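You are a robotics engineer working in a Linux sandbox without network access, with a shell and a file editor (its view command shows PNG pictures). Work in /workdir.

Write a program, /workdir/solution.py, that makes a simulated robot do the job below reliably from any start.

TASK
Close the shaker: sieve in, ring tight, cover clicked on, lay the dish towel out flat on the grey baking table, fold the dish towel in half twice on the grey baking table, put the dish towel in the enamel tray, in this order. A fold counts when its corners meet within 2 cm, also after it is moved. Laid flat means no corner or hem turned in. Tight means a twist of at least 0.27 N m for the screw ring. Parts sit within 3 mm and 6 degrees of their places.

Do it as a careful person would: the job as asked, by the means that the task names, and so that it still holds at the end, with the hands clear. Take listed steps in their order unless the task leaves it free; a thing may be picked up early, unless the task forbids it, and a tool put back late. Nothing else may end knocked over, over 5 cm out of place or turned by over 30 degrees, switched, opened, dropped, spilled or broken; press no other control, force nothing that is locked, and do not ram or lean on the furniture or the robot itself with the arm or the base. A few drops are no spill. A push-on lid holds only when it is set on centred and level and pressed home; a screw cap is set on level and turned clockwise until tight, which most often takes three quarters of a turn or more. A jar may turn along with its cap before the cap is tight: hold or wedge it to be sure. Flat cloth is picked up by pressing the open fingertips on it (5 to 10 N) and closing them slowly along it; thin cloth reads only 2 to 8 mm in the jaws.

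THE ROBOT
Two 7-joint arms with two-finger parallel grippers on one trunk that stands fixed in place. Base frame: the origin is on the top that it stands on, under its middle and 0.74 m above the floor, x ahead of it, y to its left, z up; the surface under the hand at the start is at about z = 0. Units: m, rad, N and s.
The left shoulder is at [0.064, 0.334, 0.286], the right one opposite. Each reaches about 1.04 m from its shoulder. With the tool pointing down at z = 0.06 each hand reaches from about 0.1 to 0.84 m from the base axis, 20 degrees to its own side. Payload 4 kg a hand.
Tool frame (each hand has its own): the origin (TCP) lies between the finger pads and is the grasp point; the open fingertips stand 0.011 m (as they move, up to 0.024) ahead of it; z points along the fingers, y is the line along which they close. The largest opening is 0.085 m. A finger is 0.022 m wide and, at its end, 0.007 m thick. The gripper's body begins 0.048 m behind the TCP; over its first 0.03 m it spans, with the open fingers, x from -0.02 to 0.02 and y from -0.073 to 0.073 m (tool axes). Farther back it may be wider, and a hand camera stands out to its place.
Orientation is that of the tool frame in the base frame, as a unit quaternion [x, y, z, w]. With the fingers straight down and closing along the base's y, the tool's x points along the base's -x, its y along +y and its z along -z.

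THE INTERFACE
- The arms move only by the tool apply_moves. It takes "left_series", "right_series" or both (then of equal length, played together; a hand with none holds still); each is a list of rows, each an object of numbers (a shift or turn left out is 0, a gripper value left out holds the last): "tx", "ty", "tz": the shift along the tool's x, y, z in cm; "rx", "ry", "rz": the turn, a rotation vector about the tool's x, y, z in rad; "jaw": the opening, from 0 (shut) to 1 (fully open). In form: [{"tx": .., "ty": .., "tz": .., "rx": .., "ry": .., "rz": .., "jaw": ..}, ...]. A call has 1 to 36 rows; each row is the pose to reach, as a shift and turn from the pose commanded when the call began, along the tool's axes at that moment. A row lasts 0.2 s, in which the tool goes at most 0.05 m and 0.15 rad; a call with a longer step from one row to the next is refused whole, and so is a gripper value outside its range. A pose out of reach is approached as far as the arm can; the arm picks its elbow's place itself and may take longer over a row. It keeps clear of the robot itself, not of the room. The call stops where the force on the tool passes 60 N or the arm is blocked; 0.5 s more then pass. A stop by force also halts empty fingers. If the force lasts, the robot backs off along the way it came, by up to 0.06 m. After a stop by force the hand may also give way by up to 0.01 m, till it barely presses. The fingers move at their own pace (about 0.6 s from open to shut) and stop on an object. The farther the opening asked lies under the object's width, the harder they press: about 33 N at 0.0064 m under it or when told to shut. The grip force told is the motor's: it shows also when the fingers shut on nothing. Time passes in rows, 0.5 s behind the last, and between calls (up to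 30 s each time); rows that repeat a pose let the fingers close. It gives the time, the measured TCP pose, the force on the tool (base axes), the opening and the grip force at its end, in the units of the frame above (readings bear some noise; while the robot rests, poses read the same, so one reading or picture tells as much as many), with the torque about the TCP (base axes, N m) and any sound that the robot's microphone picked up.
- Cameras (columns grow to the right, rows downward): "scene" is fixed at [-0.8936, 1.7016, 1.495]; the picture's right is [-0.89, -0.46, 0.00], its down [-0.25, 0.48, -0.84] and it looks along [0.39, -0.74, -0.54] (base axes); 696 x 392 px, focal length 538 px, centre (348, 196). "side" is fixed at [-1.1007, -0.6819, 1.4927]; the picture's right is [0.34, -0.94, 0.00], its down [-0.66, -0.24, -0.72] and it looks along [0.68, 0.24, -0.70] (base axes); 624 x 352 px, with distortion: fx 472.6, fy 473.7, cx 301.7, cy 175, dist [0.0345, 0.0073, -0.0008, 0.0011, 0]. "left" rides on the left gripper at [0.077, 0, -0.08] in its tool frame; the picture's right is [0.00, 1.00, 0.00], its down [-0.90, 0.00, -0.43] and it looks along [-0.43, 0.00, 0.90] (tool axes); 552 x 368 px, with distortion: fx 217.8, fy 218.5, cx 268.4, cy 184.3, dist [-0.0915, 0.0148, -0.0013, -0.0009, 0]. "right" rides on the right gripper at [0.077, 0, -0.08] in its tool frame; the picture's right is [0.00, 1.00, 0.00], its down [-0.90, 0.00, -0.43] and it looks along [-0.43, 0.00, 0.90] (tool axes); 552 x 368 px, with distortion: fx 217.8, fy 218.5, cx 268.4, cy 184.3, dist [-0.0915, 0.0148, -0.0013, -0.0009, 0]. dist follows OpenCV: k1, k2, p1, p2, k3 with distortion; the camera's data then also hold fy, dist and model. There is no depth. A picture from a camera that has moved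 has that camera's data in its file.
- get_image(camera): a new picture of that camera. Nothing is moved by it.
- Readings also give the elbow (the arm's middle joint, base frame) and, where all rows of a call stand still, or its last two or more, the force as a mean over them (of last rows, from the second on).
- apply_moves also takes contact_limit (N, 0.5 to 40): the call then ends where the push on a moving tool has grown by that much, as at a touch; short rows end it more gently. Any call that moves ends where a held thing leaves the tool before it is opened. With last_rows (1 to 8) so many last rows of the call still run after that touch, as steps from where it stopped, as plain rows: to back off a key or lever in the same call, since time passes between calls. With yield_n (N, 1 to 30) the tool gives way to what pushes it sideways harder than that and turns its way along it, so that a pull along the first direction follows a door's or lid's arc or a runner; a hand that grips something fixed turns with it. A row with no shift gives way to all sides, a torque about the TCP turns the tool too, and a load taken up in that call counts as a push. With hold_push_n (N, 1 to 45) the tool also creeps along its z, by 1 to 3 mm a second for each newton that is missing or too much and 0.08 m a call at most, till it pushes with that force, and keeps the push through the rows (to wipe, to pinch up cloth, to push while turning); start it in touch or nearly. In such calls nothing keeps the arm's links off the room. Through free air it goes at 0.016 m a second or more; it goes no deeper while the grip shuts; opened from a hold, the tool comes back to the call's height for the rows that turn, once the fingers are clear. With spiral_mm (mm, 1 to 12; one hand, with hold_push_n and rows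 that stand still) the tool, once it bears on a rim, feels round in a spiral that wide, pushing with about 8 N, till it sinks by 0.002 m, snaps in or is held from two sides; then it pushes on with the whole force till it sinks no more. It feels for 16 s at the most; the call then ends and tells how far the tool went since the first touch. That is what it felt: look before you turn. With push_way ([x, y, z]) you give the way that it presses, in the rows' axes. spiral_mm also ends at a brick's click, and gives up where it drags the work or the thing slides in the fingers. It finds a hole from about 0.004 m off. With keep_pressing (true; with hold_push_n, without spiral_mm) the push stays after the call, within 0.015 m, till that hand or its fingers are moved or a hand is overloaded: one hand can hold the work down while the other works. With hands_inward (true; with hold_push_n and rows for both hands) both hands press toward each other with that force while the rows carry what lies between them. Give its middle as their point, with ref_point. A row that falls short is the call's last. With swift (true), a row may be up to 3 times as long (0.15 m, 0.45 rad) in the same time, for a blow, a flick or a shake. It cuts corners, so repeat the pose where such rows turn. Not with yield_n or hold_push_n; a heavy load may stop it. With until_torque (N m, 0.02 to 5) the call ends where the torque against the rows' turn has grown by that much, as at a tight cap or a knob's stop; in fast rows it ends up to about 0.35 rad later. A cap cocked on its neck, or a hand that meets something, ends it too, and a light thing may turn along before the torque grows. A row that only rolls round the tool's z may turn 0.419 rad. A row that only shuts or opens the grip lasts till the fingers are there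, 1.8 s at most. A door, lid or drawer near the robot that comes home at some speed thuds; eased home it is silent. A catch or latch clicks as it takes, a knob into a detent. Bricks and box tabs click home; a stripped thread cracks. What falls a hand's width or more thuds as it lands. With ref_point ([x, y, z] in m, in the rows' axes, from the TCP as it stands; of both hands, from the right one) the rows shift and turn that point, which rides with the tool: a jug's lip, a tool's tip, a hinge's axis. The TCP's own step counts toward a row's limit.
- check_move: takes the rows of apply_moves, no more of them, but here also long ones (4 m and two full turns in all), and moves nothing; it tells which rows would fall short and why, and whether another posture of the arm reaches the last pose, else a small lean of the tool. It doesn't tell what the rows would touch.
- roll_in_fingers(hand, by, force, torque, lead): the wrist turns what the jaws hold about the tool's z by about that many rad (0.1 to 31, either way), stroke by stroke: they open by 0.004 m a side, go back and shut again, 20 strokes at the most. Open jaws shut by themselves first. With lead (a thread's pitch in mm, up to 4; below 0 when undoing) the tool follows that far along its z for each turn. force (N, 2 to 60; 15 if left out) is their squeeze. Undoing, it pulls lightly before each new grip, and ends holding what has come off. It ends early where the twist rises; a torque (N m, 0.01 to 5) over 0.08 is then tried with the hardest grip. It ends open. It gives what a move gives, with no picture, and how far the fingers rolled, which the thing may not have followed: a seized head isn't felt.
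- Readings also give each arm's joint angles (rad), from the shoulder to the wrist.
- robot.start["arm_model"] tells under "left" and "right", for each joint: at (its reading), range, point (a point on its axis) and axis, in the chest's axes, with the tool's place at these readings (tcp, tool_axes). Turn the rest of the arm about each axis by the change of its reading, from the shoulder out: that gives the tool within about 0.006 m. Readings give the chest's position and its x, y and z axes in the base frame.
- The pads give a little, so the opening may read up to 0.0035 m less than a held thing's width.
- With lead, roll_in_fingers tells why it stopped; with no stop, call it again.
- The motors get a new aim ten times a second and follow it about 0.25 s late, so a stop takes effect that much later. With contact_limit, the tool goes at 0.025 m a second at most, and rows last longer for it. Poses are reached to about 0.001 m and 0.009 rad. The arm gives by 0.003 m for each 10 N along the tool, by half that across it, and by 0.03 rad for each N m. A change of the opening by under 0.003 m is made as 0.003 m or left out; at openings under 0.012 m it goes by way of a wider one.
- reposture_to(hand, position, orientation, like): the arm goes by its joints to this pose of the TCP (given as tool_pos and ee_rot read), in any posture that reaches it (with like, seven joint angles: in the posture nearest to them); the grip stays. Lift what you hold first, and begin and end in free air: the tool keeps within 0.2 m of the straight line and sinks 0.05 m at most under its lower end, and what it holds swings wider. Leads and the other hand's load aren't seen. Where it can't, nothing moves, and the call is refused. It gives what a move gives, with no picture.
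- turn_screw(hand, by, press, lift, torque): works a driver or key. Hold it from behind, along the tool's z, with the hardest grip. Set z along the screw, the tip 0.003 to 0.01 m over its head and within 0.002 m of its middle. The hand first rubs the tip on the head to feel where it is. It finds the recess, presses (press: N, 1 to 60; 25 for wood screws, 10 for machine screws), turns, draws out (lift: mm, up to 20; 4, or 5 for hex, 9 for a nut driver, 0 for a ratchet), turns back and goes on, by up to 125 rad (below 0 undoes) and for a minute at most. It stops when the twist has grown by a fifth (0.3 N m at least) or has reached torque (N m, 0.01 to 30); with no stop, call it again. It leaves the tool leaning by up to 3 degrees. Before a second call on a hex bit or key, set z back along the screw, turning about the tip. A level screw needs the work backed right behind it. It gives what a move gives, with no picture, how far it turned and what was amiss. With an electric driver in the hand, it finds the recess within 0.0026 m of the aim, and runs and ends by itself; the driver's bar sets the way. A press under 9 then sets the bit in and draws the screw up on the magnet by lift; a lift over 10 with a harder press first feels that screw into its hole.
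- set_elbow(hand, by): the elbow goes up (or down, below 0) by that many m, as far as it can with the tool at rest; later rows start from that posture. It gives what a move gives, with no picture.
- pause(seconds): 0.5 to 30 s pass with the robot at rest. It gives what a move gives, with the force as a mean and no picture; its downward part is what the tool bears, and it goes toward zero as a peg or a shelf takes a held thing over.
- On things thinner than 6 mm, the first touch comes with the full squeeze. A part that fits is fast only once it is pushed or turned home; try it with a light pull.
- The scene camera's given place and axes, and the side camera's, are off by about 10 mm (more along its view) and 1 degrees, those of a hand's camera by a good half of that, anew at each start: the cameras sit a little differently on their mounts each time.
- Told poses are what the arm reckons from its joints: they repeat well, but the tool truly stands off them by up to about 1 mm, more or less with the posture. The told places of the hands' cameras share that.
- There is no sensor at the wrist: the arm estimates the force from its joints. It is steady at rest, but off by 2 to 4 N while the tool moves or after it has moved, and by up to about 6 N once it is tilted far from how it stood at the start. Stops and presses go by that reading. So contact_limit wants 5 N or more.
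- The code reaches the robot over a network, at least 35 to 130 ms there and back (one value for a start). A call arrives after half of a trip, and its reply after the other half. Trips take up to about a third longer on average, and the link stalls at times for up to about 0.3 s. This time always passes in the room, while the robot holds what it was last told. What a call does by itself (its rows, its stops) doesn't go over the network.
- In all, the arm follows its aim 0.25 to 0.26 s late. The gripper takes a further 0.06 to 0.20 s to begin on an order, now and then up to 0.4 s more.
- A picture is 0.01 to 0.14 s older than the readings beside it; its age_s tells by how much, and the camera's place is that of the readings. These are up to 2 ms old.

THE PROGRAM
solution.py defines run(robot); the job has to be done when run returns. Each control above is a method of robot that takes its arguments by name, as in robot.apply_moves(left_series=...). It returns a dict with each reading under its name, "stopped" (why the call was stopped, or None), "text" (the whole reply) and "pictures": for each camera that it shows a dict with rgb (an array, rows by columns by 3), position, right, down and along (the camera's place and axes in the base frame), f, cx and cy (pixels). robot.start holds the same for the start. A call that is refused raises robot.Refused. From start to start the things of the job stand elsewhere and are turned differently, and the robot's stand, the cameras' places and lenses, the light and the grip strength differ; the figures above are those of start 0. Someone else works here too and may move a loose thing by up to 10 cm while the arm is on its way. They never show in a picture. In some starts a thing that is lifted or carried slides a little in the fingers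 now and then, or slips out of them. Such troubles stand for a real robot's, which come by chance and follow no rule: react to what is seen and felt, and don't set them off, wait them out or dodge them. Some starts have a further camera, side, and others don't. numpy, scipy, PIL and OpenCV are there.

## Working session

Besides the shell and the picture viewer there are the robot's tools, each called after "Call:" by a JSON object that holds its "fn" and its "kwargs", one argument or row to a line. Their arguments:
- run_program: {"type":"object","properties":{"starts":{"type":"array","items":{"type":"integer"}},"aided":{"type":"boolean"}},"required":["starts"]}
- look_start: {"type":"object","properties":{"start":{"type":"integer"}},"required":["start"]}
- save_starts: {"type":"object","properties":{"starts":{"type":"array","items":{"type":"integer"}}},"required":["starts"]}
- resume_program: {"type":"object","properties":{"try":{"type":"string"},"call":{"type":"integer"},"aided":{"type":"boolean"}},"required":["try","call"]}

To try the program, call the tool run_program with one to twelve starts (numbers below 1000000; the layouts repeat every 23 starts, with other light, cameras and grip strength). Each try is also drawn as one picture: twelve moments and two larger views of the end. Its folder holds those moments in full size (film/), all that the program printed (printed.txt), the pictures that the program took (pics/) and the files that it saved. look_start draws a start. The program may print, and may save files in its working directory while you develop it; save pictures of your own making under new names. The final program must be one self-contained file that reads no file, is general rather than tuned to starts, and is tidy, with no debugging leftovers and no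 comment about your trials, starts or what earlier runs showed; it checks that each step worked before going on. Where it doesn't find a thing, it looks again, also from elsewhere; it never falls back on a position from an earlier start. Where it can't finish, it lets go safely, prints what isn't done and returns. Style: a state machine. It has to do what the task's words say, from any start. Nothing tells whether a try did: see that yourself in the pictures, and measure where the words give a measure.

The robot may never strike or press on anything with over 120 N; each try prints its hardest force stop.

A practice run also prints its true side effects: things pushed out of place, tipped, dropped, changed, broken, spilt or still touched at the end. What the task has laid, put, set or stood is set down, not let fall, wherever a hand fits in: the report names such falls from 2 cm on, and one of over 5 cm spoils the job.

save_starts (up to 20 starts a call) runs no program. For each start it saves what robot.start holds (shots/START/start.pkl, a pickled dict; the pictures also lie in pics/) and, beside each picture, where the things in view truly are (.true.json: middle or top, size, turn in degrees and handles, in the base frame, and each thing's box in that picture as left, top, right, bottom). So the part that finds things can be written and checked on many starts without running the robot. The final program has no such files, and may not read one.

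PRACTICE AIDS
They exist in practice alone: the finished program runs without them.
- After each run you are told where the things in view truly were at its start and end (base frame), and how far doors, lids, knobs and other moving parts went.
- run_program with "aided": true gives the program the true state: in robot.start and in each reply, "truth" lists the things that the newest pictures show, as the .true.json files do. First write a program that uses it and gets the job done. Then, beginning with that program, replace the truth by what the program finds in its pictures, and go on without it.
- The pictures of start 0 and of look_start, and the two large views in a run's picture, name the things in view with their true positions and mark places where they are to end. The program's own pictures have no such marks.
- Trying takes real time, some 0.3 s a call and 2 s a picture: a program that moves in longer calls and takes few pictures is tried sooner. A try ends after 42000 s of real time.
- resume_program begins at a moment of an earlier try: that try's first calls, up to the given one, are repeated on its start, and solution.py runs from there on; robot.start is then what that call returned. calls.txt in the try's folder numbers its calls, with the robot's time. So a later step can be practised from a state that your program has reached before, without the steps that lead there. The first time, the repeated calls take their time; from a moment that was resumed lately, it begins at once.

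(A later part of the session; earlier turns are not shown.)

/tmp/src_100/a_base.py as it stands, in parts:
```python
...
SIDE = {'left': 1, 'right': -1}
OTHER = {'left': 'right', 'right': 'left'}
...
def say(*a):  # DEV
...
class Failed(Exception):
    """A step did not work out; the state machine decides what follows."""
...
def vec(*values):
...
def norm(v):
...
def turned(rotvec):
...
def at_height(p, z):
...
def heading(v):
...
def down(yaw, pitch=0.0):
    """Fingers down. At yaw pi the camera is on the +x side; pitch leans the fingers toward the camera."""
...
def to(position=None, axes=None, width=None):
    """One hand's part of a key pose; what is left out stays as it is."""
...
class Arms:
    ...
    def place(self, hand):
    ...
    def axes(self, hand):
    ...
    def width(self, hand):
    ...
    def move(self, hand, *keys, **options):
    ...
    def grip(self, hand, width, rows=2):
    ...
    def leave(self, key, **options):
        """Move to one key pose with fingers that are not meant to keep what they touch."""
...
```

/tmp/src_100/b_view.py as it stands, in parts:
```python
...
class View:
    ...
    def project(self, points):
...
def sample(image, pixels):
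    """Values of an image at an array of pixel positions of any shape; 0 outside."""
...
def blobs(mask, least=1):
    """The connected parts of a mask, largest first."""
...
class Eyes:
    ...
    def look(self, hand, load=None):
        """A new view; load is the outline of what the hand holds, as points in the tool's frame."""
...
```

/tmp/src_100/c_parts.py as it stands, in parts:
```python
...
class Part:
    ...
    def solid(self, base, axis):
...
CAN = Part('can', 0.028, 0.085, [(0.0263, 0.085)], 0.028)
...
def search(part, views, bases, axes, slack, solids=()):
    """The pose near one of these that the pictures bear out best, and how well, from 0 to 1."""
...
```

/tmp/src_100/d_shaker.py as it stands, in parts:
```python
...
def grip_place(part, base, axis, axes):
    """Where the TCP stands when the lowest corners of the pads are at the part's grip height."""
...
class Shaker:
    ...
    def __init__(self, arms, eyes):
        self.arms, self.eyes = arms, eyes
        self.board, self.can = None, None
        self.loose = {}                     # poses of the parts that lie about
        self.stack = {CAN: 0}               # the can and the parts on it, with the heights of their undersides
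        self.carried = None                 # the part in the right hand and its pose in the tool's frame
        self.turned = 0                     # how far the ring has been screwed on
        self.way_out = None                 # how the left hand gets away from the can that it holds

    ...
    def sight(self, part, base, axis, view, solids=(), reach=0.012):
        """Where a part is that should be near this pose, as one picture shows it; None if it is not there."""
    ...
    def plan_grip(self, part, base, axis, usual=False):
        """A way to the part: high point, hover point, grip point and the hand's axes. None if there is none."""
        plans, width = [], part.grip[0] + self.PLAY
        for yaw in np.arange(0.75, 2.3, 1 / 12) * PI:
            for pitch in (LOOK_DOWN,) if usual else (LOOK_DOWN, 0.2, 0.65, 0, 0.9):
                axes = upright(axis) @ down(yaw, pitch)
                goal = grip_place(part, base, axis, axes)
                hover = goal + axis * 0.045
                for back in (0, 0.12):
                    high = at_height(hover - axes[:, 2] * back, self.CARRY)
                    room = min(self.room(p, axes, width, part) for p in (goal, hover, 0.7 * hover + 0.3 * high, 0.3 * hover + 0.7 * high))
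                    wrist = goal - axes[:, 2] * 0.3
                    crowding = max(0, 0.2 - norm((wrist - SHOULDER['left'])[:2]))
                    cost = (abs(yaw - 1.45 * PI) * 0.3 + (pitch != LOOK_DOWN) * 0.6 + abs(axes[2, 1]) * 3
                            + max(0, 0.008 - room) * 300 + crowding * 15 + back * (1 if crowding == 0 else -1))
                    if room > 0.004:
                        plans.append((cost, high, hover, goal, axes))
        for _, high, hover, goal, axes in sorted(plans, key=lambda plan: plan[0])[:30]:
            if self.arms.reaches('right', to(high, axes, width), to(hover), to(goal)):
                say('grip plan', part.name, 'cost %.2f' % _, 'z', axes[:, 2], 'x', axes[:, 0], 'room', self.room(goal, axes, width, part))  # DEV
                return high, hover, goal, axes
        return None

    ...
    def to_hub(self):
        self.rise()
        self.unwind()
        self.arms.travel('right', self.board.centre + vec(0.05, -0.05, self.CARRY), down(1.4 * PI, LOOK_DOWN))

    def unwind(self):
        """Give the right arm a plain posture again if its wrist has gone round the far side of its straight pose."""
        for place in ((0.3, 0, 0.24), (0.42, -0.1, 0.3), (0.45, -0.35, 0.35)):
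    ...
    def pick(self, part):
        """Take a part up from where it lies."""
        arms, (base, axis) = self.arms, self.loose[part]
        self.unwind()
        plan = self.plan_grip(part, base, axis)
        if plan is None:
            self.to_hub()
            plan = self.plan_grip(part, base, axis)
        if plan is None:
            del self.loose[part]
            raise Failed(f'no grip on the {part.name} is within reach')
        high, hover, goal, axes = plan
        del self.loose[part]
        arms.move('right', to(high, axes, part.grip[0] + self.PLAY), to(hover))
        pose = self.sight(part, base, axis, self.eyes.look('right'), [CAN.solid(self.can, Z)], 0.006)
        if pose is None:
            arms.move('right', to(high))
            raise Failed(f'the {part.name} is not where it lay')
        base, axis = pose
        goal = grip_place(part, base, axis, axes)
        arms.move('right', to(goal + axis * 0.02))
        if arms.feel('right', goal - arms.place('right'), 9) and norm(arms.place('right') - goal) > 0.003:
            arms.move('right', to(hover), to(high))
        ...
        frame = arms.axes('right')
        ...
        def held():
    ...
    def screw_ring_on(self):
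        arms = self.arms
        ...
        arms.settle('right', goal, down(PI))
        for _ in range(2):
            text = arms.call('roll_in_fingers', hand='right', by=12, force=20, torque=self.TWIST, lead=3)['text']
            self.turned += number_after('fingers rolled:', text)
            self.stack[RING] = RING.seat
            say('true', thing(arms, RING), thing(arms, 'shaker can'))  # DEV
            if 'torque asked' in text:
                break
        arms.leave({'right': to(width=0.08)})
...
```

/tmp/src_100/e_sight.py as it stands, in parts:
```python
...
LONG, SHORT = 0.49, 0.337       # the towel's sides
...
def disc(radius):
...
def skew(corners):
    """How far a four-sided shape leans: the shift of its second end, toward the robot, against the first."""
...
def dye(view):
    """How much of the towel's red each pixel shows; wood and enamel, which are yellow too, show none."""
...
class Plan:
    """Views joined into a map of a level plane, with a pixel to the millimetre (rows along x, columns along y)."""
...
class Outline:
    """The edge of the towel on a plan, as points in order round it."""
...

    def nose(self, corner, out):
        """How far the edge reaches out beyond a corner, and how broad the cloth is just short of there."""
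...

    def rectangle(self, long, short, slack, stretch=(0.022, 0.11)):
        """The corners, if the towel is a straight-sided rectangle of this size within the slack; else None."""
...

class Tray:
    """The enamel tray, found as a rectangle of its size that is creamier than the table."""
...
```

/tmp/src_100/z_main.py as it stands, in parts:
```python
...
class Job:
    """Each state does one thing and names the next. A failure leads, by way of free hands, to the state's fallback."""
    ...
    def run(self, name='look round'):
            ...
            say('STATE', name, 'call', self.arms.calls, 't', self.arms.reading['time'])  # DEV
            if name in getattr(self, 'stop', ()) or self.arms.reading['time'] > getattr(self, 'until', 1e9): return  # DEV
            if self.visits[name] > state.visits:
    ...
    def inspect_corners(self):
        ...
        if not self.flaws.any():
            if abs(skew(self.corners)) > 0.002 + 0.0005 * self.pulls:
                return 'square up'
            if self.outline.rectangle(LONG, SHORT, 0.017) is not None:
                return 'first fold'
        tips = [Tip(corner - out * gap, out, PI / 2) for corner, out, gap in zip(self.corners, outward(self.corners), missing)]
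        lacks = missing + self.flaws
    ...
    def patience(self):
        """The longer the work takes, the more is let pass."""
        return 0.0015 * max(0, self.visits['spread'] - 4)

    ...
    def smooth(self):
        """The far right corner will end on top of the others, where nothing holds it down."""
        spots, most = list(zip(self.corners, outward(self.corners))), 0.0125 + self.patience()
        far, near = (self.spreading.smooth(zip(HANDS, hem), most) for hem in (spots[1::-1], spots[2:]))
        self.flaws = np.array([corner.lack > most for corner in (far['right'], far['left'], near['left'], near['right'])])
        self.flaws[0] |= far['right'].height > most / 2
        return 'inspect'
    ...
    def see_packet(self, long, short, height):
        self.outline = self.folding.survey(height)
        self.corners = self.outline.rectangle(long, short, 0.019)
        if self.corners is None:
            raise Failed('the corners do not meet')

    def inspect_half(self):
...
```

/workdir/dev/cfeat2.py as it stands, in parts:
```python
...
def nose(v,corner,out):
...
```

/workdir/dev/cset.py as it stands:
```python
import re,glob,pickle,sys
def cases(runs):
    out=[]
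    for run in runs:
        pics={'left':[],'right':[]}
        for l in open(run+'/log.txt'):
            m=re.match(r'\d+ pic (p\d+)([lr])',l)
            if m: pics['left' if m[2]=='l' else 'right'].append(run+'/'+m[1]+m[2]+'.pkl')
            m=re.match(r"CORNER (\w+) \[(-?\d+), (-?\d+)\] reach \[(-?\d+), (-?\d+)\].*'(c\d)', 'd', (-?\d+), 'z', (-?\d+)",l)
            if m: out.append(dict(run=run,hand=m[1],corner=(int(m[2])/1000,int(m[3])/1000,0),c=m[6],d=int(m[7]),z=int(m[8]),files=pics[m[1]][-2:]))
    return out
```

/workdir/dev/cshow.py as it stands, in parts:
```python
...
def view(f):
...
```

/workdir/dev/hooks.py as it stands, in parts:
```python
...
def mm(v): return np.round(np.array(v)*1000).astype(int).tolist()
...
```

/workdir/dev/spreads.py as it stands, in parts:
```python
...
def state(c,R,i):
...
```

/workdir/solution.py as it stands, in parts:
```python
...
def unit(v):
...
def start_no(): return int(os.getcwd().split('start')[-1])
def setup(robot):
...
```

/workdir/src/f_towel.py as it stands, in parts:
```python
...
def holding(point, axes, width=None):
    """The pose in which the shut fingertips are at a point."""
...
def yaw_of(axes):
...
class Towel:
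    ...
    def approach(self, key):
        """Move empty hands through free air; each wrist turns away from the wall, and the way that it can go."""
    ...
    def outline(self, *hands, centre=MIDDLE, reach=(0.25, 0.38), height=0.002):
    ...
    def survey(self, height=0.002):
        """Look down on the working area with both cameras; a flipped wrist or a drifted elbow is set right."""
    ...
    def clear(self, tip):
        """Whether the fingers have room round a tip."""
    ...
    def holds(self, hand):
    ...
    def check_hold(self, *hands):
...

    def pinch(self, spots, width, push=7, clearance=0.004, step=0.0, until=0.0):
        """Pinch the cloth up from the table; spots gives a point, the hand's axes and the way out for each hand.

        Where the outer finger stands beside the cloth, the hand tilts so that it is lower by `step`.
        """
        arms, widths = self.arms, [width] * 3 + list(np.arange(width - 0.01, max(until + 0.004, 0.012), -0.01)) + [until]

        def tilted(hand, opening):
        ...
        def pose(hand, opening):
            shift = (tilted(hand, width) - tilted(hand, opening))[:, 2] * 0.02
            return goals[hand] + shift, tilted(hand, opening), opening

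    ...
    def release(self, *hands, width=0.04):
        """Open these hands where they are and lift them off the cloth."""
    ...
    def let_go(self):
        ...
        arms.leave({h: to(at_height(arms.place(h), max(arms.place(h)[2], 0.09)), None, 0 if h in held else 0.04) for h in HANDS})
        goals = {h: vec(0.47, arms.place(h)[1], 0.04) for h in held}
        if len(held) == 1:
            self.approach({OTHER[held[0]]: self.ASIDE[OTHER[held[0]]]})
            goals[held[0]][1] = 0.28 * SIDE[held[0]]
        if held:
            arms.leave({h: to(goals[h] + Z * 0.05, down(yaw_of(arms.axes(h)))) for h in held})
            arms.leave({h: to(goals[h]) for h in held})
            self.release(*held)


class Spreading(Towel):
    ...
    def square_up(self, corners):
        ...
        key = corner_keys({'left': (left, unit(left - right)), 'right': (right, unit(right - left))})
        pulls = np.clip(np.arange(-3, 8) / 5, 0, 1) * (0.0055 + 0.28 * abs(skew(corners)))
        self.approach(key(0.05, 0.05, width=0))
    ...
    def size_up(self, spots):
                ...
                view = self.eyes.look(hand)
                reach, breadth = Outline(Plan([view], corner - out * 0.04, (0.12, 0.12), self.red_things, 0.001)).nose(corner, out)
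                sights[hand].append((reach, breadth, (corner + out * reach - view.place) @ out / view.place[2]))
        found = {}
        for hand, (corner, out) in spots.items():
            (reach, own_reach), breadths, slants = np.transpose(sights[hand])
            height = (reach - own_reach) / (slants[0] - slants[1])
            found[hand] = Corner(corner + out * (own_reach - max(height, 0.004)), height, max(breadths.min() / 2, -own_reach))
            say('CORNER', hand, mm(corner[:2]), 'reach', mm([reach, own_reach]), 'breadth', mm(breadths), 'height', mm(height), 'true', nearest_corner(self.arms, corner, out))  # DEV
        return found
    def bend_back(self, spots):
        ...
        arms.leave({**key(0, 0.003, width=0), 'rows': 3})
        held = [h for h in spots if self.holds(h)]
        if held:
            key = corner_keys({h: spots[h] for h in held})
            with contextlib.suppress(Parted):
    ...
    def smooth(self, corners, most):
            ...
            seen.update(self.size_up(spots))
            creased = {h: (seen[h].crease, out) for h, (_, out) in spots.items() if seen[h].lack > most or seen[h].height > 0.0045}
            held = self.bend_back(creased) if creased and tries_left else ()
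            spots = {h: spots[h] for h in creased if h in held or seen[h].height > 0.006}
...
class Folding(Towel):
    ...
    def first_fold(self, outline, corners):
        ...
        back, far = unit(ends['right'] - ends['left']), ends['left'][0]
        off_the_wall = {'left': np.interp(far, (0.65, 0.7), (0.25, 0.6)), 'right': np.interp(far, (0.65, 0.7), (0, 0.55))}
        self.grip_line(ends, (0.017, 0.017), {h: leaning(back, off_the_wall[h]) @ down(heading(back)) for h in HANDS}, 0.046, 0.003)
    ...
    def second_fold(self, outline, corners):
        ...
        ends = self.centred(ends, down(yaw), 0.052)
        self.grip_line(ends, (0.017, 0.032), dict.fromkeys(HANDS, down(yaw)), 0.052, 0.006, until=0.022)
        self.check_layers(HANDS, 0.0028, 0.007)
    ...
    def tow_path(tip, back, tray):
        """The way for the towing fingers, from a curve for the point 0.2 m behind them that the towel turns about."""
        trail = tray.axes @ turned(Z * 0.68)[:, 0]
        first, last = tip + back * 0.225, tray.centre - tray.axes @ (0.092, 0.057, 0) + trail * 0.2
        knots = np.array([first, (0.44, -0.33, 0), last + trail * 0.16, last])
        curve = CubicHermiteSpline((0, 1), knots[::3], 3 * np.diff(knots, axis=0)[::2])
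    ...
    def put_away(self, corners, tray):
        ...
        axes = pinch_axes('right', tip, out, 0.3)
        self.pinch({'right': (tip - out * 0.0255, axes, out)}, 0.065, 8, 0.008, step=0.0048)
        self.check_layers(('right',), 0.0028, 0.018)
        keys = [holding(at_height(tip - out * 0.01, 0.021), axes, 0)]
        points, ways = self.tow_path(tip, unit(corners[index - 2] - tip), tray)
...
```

```bash
cd /workdir; python3 - <<'EOF'
import re
def sub(f, a, b):
    s=open(f).read(); assert s.count(a)==1, (f, a, s.count(a)); open(f,'w').write(s.replace(a,b))
f='src/e_sight.py'
s=open(f).read()
i=s.index('    def nose(self'); j=s.index('    def rectangle(')
open(f,'w').write(s[:i]+s[j:])
sub(f,'class Tray:','''def nose(view, corner, out, solids):
    """From a close view of a corner: how far the cloth reaches out there, and how much it lacks of filling a right angle."""
    ahead, aside = np.mgrid[-0.06:0.03:0.0005, -0.06:0.06:0.0005]
    pixels = view.project(corner + Z * 0.001 + ahead[..., None] * out + aside[..., None] * np.cross(Z, out))
    seen = sample(view.clear(solids), pixels) > 0.99
    near = cv2.dilate((sample(dye(view), pixels) > 0.4).astype(np.uint8), disc(24)) > 0
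    warmth = sample(view.redness + view.yellowness, pixels)
    if (seen & ~near).any():
        warmth -= np.median(warmth[seen & ~near])
    cloth = (warmth > np.maximum(0.1, 0.4 * cv2.dilate(warmth, disc(3)))) & near & seen
    cloth = cv2.morphologyEx(cloth.astype(np.uint8), cv2.MORPH_OPEN, disc(2))
    for patch in blobs(cv2.morphologyEx(cloth, cv2.MORPH_CLOSE, disc(10))):
        reach = ahead[patch].max()
        end = patch & (ahead > reach - 0.016)
        return reach, ((ahead + aside)[end].max() + (ahead - aside)[end].max()) / 2 - reach
    raise Failed("the towel's corner is not in view")


class Tray:''')
f='src/f_towel.py'
sub(f,'''                reach, breadth = Outline(Plan([view], corner - out * 0.04, (0.12, 0.12), self.red_things, 0.001)).nose(corner, out)
                sights[hand].append((reach, breadth, (corner + out * reach - view.place) @ out / view.place[2]))''',
'''                reach, lack = nose(view, corner, out, self.red_things)
                sights[hand].append((reach, lack, (corner + out * reach - view.place) @ out / view.place[2]))''')
sub(f,'(reach, own_reach), breadths, slants','(reach, own_reach), (_, lack), slants')
sub(f,'height, max(breadths.min() / 2, -own_reach))','height, max(lack, -own_reach - 0.004))')
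sub(f,"'breadth', mm(breadths)","'lack', round(lack * 1000, 1)")
sub(f,'''        held = [h for h in spots if self.holds(h)]
        if held:
            key = corner_keys''','''        held = [h for h in spots if self.holds(h) and arms.width(h) < 0.00205]
        say('BEND', {h: arms.width(h) for h in spots})  # DEV
        if held:
            key = corner_keys''')
sub(f,'''            creased = {h: (seen[h].crease, out) for h, (_, out) in spots.items() if seen[h].lack > most or seen[h].height > 0.0045}''',
'''            creased = {h: (seen[h].crease, out) for h, (_, out) in spots.items()
                       if seen[h].lack < 0.03 and (seen[h].lack > most or seen[h].height > 0.005)}''')
sub(f,'''{'left': np.interp(far, (0.65, 0.7), (0.25, 0.6)), 'right': np.interp(far, (0.65, 0.7), (0, 0.55))}''',
'''{'left': np.interp(far, (0.675, 0.7), (0.425, 0.6)), 'right': np.interp(far, (0.675, 0.7), (0.275, 0.55))}''')
sub(f,'''        goals = {h: vec(0.47, arms.place(h)[1], 0.04) for h in held}
        if len(held) == 1:
            self.approach({OTHER[held[0]]: self.ASIDE[OTHER[held[0]]]})
            goals[held[0]][1] = 0.28 * SIDE[held[0]]
        if held:
            arms.leave({h: to(goals[h] + Z * 0.05, down(yaw_of(arms.axes(h)))) for h in held})
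            arms.leave({h: to(goals[h]) for h in held})
            self.release(*held)''','''        if len(held) == 1:
            self.approach({OTHER[held[0]]: self.ASIDE[OTHER[held[0]]]})
            arms.leave({h: to((0.47, 0.28 * SIDE[h], 0.09), down(yaw_of(arms.axes(h)))) for h in held})
        if held:
            shift = X * (0.47 - np.mean([arms.place(h)[0] for h in held]))
            for height in (0.09, 0.04):
                arms.leave({h: to(at_height(arms.place(h) + shift * (height > 0.05), height)) for h in held})
            self.release(*held)''')
sub(f,'''            for height in (0.09, 0.04):
                arms.leave({h: to(at_height(arms.place(h) + shift * (height > 0.05), height)) for h in held})
''','''            arms.leave({h: to(at_height(arms.place(h) + shift, 0.09)) for h in held})
            arms.leave({h: to(at_height(arms.place(h), 0.04)) for h in held})
''')
sub(f,'step=0.0, until=0.0):\n        """Pinch the cloth up from the table;','step=0.0, until=0.0, anchored=0.0):\n        """Pinch the cloth up from the table;')
sub(f,'''it is lower by `step`.
''','''it is lower by `step`.
        If anchored, the hand moves in as it shuts, so that the inner finger stays where it is.
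''')
sub(f,'''tilted(hand, opening))[:, 2] * 0.02
''','''tilted(hand, opening))[:, 2] * 0.02 - spots[hand][2] * anchored * (width - opening) / 2
''')
sub(f,'''        self.pinch({'right': (tip - out * 0.0255, axes, out)}, 0.065, 8, 0.008, step=0.0048)
''','''        self.pinch({'right': (tip - out * (V.tow_width / 2 - 0.007), axes, out)}, V.tow_width, 8, 0.008, step=0.0048, anchored=V.anchored)
''')
sub(f,'keys = [holding(at_height(tip - out * 0.01, 0.021), axes, 0)]','keys = [holding(at_height(tip - out * 0.01, 0.021), axes, 0)]')
sub(f,'(0.017, 0.032), dict','(0.017, V.inset), dict')
sub(f,'''        trail = tray.axes @ turned(Z * 0.68)[:, 0]
        first, last = tip + back * 0.225, tray.centre - tray.axes @ (0.092, 0.057, 0) + trail * 0.2
''','''        sharp = np.interp(heading(tray.axes[:, 0]), (-0.2, 0.2), (1, 0))
        trail = tray.axes @ turned(Z * (0.68 + 0.1 * sharp))[:, 0]
        first, last = tip + back * 0.225, tray.centre - tray.axes @ (0.092 + 0.015 * sharp, 0.052, 0) + trail * 0.2
''')
sub(f,'(0.0055 + 0.28 * abs(skew(corners)))','(0.005 + 0.24 * abs(skew(corners)))')
f='src/z_main.py'
sub(f,'return 0.0015 * max(0, self.visits[\'spread\'] - 4)','return 0.001 * max(0, self.visits[\'spread\'] - 6)')
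sub(f,'0.0125 + self.patience()','0.0095 + self.patience()')
sub(f,"self.flaws[0] |= far['right'].height > most / 2","self.flaws[0] |= far['right'].height > most * 0.65")
sub(f,'> 0.002 + 0.0005 * self.pulls','> 0.003 + 0.001 * self.pulls')
sub(f,'''            if self.outline.rectangle(LONG, SHORT, 0.017) is not None:
                return 'first fold'
''','''            if self.outline.rectangle(LONG, SHORT, 0.017, stretch=(0.03, 0.16)) is not None:
                return 'first fold'
''')
sub(f,'''        self.outline = self.folding.survey(height)
        self.corners = self.outline.rectangle(long, short, 0.019)
        if self.corners is None:
            raise Failed('the corners do not meet')
''','''        for _ in range(2):
            self.outline = self.folding.survey(height)
            self.corners = self.outline.rectangle(long, short, 0.019)
            if self.corners is not None:
                return
        raise Failed('the corners do not meet')
''')
f='src/d_shaker.py'
sub(f,'''        self.way_out = None                 # how''','''        self.tried = []                     # the parts, places and hand axes of grips that came to nothing
        self.way_out = None                 # how''')
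sub(f,'''                goal = grip_place(part, base, axis, axes)
                hover = goal + axis * 0.045
''','''                goal = grip_place(part, base, axis, axes)
                hover = goal + axis * 0.045
                tried = sum(np.trace(axes.T @ old) > 2.85 for kind, _, old in self.tried if kind is part)
''')
sub(f,'+ crowding * 15 + back','+ crowding * 15 + tried + back')
sub(f,'''        del self.loose[part]
        arms.move('right', to(high, axes, part.grip[0] + self.PLAY), to(hover))
        pose = self.sight(part, base, axis, self.eyes.look('right'), [CAN.solid(self.can, Z)], 0.006)
        if pose is None:
            arms.move('right', to(high))
            raise Failed(f'the {part.name} is not where it lay')
        base, axis = pose
''','''        del self.loose[part]
        confirmed = any(kind is part and norm(place - base) < 0.003 for kind, place, _ in self.tried)
        self.tried.append((part, base, axes))
        arms.move('right', to(high, axes, part.grip[0] + self.PLAY), to(hover))
        pose = self.sight(part, base, axis, self.eyes.look('right'), [CAN.solid(self.can, Z)], 0.006)
        if pose is None and not confirmed:
            arms.move('right', to(high))
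            raise Failed(f'the {part.name} is not where it lay')
        base, axis = pose or (base, axis)
''')
sub(f,'''        self.unwind()
        self.check_hold()

    def put_aside''','''        self.unwind()
        self.check_hold()
        self.tried.pop()

    def put_aside''')
EOF
grep -n "RECT\|FAILED\|STATE" runs/100_start107/log.txt | tail -12; grep -n "STATE\|FAILED" runs/100_start120/log.txt | tail -32 | cut -c1-100; cat dev/build.py; cd dev;  python3 cfeat2.py | sed -e 's/b1.*wedge/wedge/' | paste - - | head -70
```

```text
480:STATE inspect corners call 380 t 665.6
481:RECT [[661, -249], [655, 235], [317, 235], [321, -250]] sides [485, 338, 485, 340] bulge 8 skew 4 blunt [6, 18, 4, 14]
482:STATE first fold call 380 t 665.6
498:STATE inspect half call 396 t 687.6
504:RECT [[290, -94], [631, -98], [627, 142], [287, 143]] sides [341, 240, 340, 237] bulge 7 skew -7 blunt [3, 7, 1, 2]
505:STATE second fold call 400 t 691.8
529:STATE find tray call 420 t 720.2
533:STATE inspect quarter call 422 t 724.0
538:RECT [[327, -110], [565, -91], [544, 86], [297, 57]] sides [239, 178, 249, 170] bulge 6 skew -11 blunt [3, 1, 6, 12]
539:STATE put away call 425 t 728.8
548:STATE inspect tray call 433 t 744.4
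553:RECT [[20, -666], [248, -738], [296, -569], [63, -512]] sides [239, 175, 240, 159] bulge 7 skew 0 blunt [3, 5, 4, 3]
292:STATE inspect call 237 t 419.5
298:STATE inspect corners call 240 t 422.1
299:STATE square up call 240 t 422.1
305:STATE inspect call 245 t 433.0
312:STATE inspect corners call 249 t 438.3
313:STATE square up call 249 t 438.3
319:STATE inspect call 254 t 448.6
328:STATE spread call 258 t 453.9
343:STATE inspect call 272 t 475.2
350:STATE inspect corners call 276 t 478.5
351:STATE smooth call 276 t 478.5
369:STATE inspect call 289 t 492.4
376:STATE inspect corners call 293 t 498.6
377:STATE square up call 293 t 498.6
383:STATE inspect call 298 t 508.8
390:STATE inspect corners call 302 t 513.9
391:STATE square up call 302 t 513.9
397:STATE inspect call 307 t 525.8
404:STATE inspect corners call 311 t 531.3
405:STATE square up call 311 t 531.3
411:STATE inspect call 316 t 542.0
418:STATE inspect corners call 320 t 547.5
419:STATE square up call 320 t 547.5
425:STATE inspect call 325 t 557.7
432:STATE inspect corners call 329 t 563.0
434:STATE first fold call 329 t 563.0
450:STATE inspect half call 345 t 585.1
456:STATE second fold call 348 t 588.8
478:STATE find tray call 367 t 621.3
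482:STATE inspect quarter call 369 t 625.2
488:STATE put away call 372 t 629.8
497:STATE inspect tray call 380 t 645.4
import sys,glob,re
"usage: build.py [final] [test.py]"
parts=[open(f).read() for f in sorted(glob.glob('/workdir/src/[a-z]_*.py'))]
src=''.join(parts)
args=sys.argv[1:]
if 'final' in args:
    src=''.join(l for l in src.splitlines(True) if not l.rstrip().endswith('# DEV'))
    src=re.sub(r'\n{4,}','\n\n\n',src).rstrip()+'\n'
else:
    src+='\n'+open('/workdir/dev/hooks.py').read()
    for a in args: src+='\n'+open(a).read()
open('/workdir/solution.py','w').write(src)
compile(src,'solution.py','exec')
fail 80 list index out of range	fail 68 list index out of range
art102 c2 d-14 z  6 reach [16 13]  wedge [2.  2.8]	art102 c0 d-13 z  7 reach [12 10]  wedge [4.  3.2]
art120 c1 d-10 z  1 reach [5 7]  wedge [3.2 2.7]	art120 c0 d -5 z  1 reach [-1 1]  wedge [9.7 7.5]
art107 c3 d -4 z  1 reach [0 4]  wedge [22.3 14.8]	art109 c0 d -4 z  1 reach [0 -1]  wedge [5. 5.]
start4 c2 d -4 z  1 reach [5 5]  wedge [3.2 4. ]	start4 c2 d -3 z  1 reach [2 3]  wedge [5.3 4. ]
start4 c2 d -3 z  1 reach [2 3]  wedge [5. 4.]	start4 c3 d -3 z  2 reach [2 2]  wedge [3.8 4. ]
art100 c0 d -2 z  1 reach [-1 -1]  wedge [8.2 5.3]	art107 c0 d -2 z 10 reach [1 0]  wedge [5.  6.5]
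art120 c0 d -2 z  4 reach [0 0]  wedge [8.  7.5]	start4 c3 d -2 z  4 reach [3 2]  wedge [1.8 4. ]
art100 c0 d -1 z 21 reach [13 1]  wedge [4.5 6. ]	art102 c2 d -1 z  1 reach [0 1]  wedge [3.  1.8]
art107 c2 d -1 z  4 reach [1 1]  wedge [2.  3.8]	start4 c0 d -1 z  1 reach [-1 -1]  wedge [8.  6.7]
start4 c3 d -1 z  1 reach [0 1]  wedge [4.2 4. ]	art102 c0 d  0 z  2 reach [-1 -2]  wedge [7.2 6.7]
art120 c2 d  0 z  4 reach [-1 -2]  wedge [1.2 2. ]	start4 c0 d  0 z  1 reach [-2 -2]  wedge [5.3 5. ]
start4 c0 d  0 z  1 reach [-2 -2]  wedge [5.8 5.2]	start4 c1 d  0 z 12 reach [7 2]  wedge [1.3 3.5]
start4 c1 d  0 z 14 reach [8 1]  wedge [1. 4.]	art102 c0 d  1 z  5 reach [-2 -2]  wedge [4.3 5.3]
art109 c2 d  1 z  1 reach [1 -2]  wedge [4.  2.5]	art120 c3 d  1 z  1 reach [-3 -1]  wedge [8.  4.5]
art120 c3 d  1 z  7 reach [-1 -2]  wedge [1.8 5. ]	start4 c1 d  1 z 12 reach [5 0]  wedge [0.8 3.5]
art100 c3 d  2 z  1 reach [-3 -2]  wedge [3.8 2.7]	art102 c2 d  2 z  7 reach [3 -2]  wedge [2.2 4.5]
art102 c2 d  2 z 10 reach [6 -1]  wedge [2. 5.]	art107 c0 d  2 z 11 reach [-3 -2]  wedge [4.5 6.5]
start4 c1 d  2 z  8 reach [2 -1]  wedge [0.8 3.8]	start4 c3 d  2 z  6 reach [2 -1]  wedge [1.3 4. ]
art100 c2 d  3 z  1 reach [-5 -4]  wedge [1.5 1. ]	art100 c2 d  4 z  1 reach [-3 -3]  wedge [6. 5.]
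art102 c2 d  4 z  9 reach [3 -3]  wedge [2.5 6. ]	art102 c3 d  4 z  7 reach [1 -2]  wedge [1.5 4. ]
art102 c2 d  5 z 18 reach [9 -5]  wedge [ 4.2 12.8]	art107 c2 d  5 z  8 reach [-1 -3]  wedge [0.8 6. ]
art102 c3 d  6 z  5 reach [-4 -5]  wedge [9.3 8.5]	art109 c3 d  7 z  2 reach [-5 -8]  wedge [18.5  6.5]
art120 c2 d  8 z  1 reach [-10 -9]  wedge [2.8 3. ]	start4 c3 d  9 z 12 reach [0 -6]  wedge [ 5.3 12.5]
start4 c3 d  9 z 12 reach [1 -6]  wedge [ 4.8 12.5]	start4 c3 d  9 z 12 reach [1 -6]  wedge [ 5.  12.5]
art102 c3 d 10 z  1 reach [-12 -10]  wedge [11.3  6. ]	art107 c0 d 11 z 17 reach [-3 -8]  wedge [ 5.5 11.7]
art109 c3 d 11 z 13 reach [0 -9]  wedge [ 6.  12.5]	art107 c1 d 13 z 16 reach [-3 -3]  wedge [10.3 12. ]
art120 c3 d 13 z 13 reach [-6 -12]  wedge [12.5 21.2]	art102 c1 d 14 z  1 reach [-7 -5]  wedge [13.5 14. ]
art102 c1 d 14 z 12 reach [-5 -9]  wedge [10.5 13.3]	start4 c1 d 14 z 22 reach [2 -8]  wedge [ 3.  14.5]
start4 c1 d 14 z 22 reach [2 -8]  wedge [ 3.  14.2]	art102 c3 d 15 z 13 reach [-6 -16]  wedge [ 7.7 17.5]
art120 c1 d 15 z 14 reach [-8 -10]  wedge [10.  12.2]	art100 c1 d 16 z 13 reach [-6 -8]  wedge [10.5 11.5]
art107 c3 d 16 z  1 reach [-8 -5]  wedge [16.2 15.5]	art100 c3 d 17 z 16 reach [-6 -9]  wedge [ 9.8 12.5]
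art102 c1 d 17 z 13 reach [-6 -10]  wedge [11.8 15. ]	art109 c1 d 17 z 15 reach [-6 -9]  wedge [ 9.5 13.2]
art100 c1 d 18 z  1 reach [-4 -6]  wedge [12.2 13.3]	art102 c3 d 19 z 18 reach [-6 -10]  wedge [10.5 15.2]
art107 c3 d 25 z  1 reach [-12 -9]  wedge [18.3 16.5]	art107 c1 d 26 z 13 reach [-8 -11]  wedge [17.8 22.2]
art107 c3 d 27 z  1 reach [-4 -9]  wedge [24.5 27.7]	art107 c3 d 29 z  1 reach [-8 -12]  wedge [23. 27.]
start4 c1 d 29 z 20 reach [-16 -17]  wedge [13.  23.7]	art100 c0 d 39 z  9 reach [-8 -32]  wedge [ 7.3 20.5]
```

```bash
cd /workdir; for d in runs/100_*; do python3 - $d <<'EOF'
import sys,re
t=0;out=[]
for l in open(sys.argv[1]+'/log.txt'):
    m=re.search(r't=[\d.]+\((\d+)\)',l)
    if m: t+=int(m.group(1))+0.5
    if l.startswith('STATE') and any(k in l for k in('sieve','turn to','first','tray')): out.append((l.split(' call')[0][6:],l.split()[-1],int(t/60)))
print(sys.argv[1],out)
EOF
done; grep -hE "^(RECT|STATE square)" runs/100_start120/log.txt runs/100_start100/log.txt | sed -e 's/RECT.*skew/skew/' -e 's/blunt.*//' -e 's/call.*//' | tr '\n' ' '
```

```text
runs/100_start100 [('sieve', '37.2', 1), ('turn to towel', '288.9', 19), ('first fold', '579.9', 45), ('find tray', '633.3', 51), ('inspect tray', '664.4', 54)]
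runs/100_start102 [('sieve', '36.2', 1), ('turn to towel', '260.1', 18), ('first fold', '687.0', 62), ('first fold', '930.0', 94)]
runs/100_start107 [('sieve', '36.4', 1), ('turn to towel', '228.2', 17), ('first fold', '375.3', 32), ('find tray', '436.3', 39), ('first fold', '665.6', 62), ('find tray', '720.2', 69), ('inspect tray', '744.4', 73)]
runs/100_start109 [('sieve', '36.1', 1), ('sieve', '58.8', 2), ('turn to towel', '264.9', 18), ('first fold', '490.9', 43), ('find tray', '547.0', 49), ('inspect tray', '570.5', 51)]
runs/100_start113 [('sieve', '36.4', 1), ('sieve', '56.0', 2), ('sieve', '82.5', 2), ('sieve', '105.1', 3), ('sieve', '127.5', 4)]
runs/100_start120 [('sieve', '35.2', 1), ('turn to towel', '239.1', 16), ('first fold', '563.0', 47), ('find tray', '621.3', 54), ('inspect tray', '645.4', 56)]
skew -27  skew -29  STATE square up  skew -8  STATE square up  skew 0  skew -3  skew -4  STATE square up  skew 6  STATE square up  skew -5  STATE square up  skew 10  STATE square up  skew -3  skew -6  skew 5  skew 15  skew -5  skew 6  skew -30  skew -2  skew -3  STATE square up  skew 4  STATE square up  skew -5  STATE square up  skew 3  skew 0  skew 3  skew 9  skew -3  
```

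```bash
cd /workdir; sed -i 's/(0.005 + 0.24 \* abs(skew(corners)))/(0.0032 + 0.36 * abs(skew(corners)))/' src/f_towel.py
cat > dev/t.py <<'EOF'
class V:
    n=start_no()
    inset=(0.032,0.055)[n%2]
    tow_width,anchored=((0.065,0),(0.055,1))[n//2%2]
def run(robot):
    if V.n==205:
        job=Job(robot); job.until=640; return job.run()
    job=setup(robot); job.until=580
    job.run('turn to towel')
EOF
python3 - <<'EOF'
f='/workdir/src/z_main.py'; s=open(f).read()
a="or self.arms.reading['time'] > getattr(self, 'until', 1e9): return  # DEV"
assert a in s
s=s.replace(a,"or self.arms.reading['time'] > getattr(self, 'until', 1e9) + 110 * (state.step > 3 and name != 'first fold'): return  # DEV")
open(f,'w').write(s)
EOF
python3 dev/build.py dev/t.py; python3 -m pyflakes solution.py 2>&1 | head; cp -r src /tmp/src_101; cd dev; python3 - <<'EOF'
from cshow import *
cs=cases(sorted(glob.glob('/workdir/runs/100_start120')))
import importlib.util,sys
sp=importlib.util.spec_from_file_location('S','/workdir/dev/../solution.py')
src=open('/workdir/solution.py').read().split('class V:')[0]; g={}; exec(src,g)
for c in cs[:4]:
    corner=np.array(c['corner']); vs=[view(f) for f in c['files']]
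    out=unit((vs[1].tool[0]-vs[0].tool[0])*[1,1,0]); print(g['nose'](vs[1],corner,out,[]))
EOF
```

```text
python3.13: No module named pyflakes
Traceback (most recent call last):
  File "<stdin>", line 1, in <module>
  File "/workdir/dev/cshow.py", line 3, in <module>
    import solution as S
  File "/workdir/solution.py", line 2045, in <module>
    class V:
    ...<2 lines>...
        tow_width,anchored=((0.065,0),(0.055,1))[n//2%2]
  File "/workdir/solution.py", line 2046, in V
    n=start_no()
  File "/workdir/solution.py", line 2019, in start_no
    def start_no(): return int(os.getcwd().split('start')[-1])
                           ~~~^^^^^^^^^^^^^^^^^^^^^^^^^^^^^^^^
ValueError: invalid literal for int() with base 10: '/workdir/dev'
```

```bash
cd /workdir; sed -i "s/^def start_no(): .*/def start_no(): return int(os.getcwd().split('start')[-1]) if 'start' in os.getcwd() else 0/" dev/hooks.py; python3 dev/build.py dev/t.py; cd dev; python3 - <<'EOF'
from cshow import *
cs=cases(sorted(glob.glob('/workdir/runs/100_start120')))
for c in cs[:4]:
    corner=np.array(c['corner']); vs=[view(f) for f in c['files']]
    out=unit((vs[1].tool[0]-vs[0].tool[0])*[1,1,0]); print(S.nose(vs[1],corner,out,[]))
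EOF
cd ..; python3 - <<'EOF'
import ast,builtins
src=open('/workdir/solution.py').read(); t=ast.parse(src)
names={n.id for n in ast.walk(t) if isinstance(n,ast.Name) and isinstance(n.ctx,ast.Load)}
defs={n.id for n in ast.walk(t) if isinstance(n,ast.Name) and not isinstance(n.ctx,ast.Load)}|{n.name for n in ast.walk(t) if isinstance(n,(ast.FunctionDef,ast.ClassDef,ast.ExceptHandler))}|{n.arg for n in ast.walk(t) if isinstance(n,ast.arg)}|{(n.asname or n.name) for n in ast.walk(t) if isinstance(n,ast.alias)}
print(names-defs-set(dir(builtins)))
EOF
```

```text
(np.float64(-0.008999999999999994), np.float64(0.0030000000000000027))
(np.float64(-0.012499999999999997), np.float64(0.021249999999999998))
(np.float64(-0.0014999999999999944), np.float64(0.0045000000000000005))
(np.float64(0.007000000000000006), np.float64(0.0027499999999999955))
set()
```

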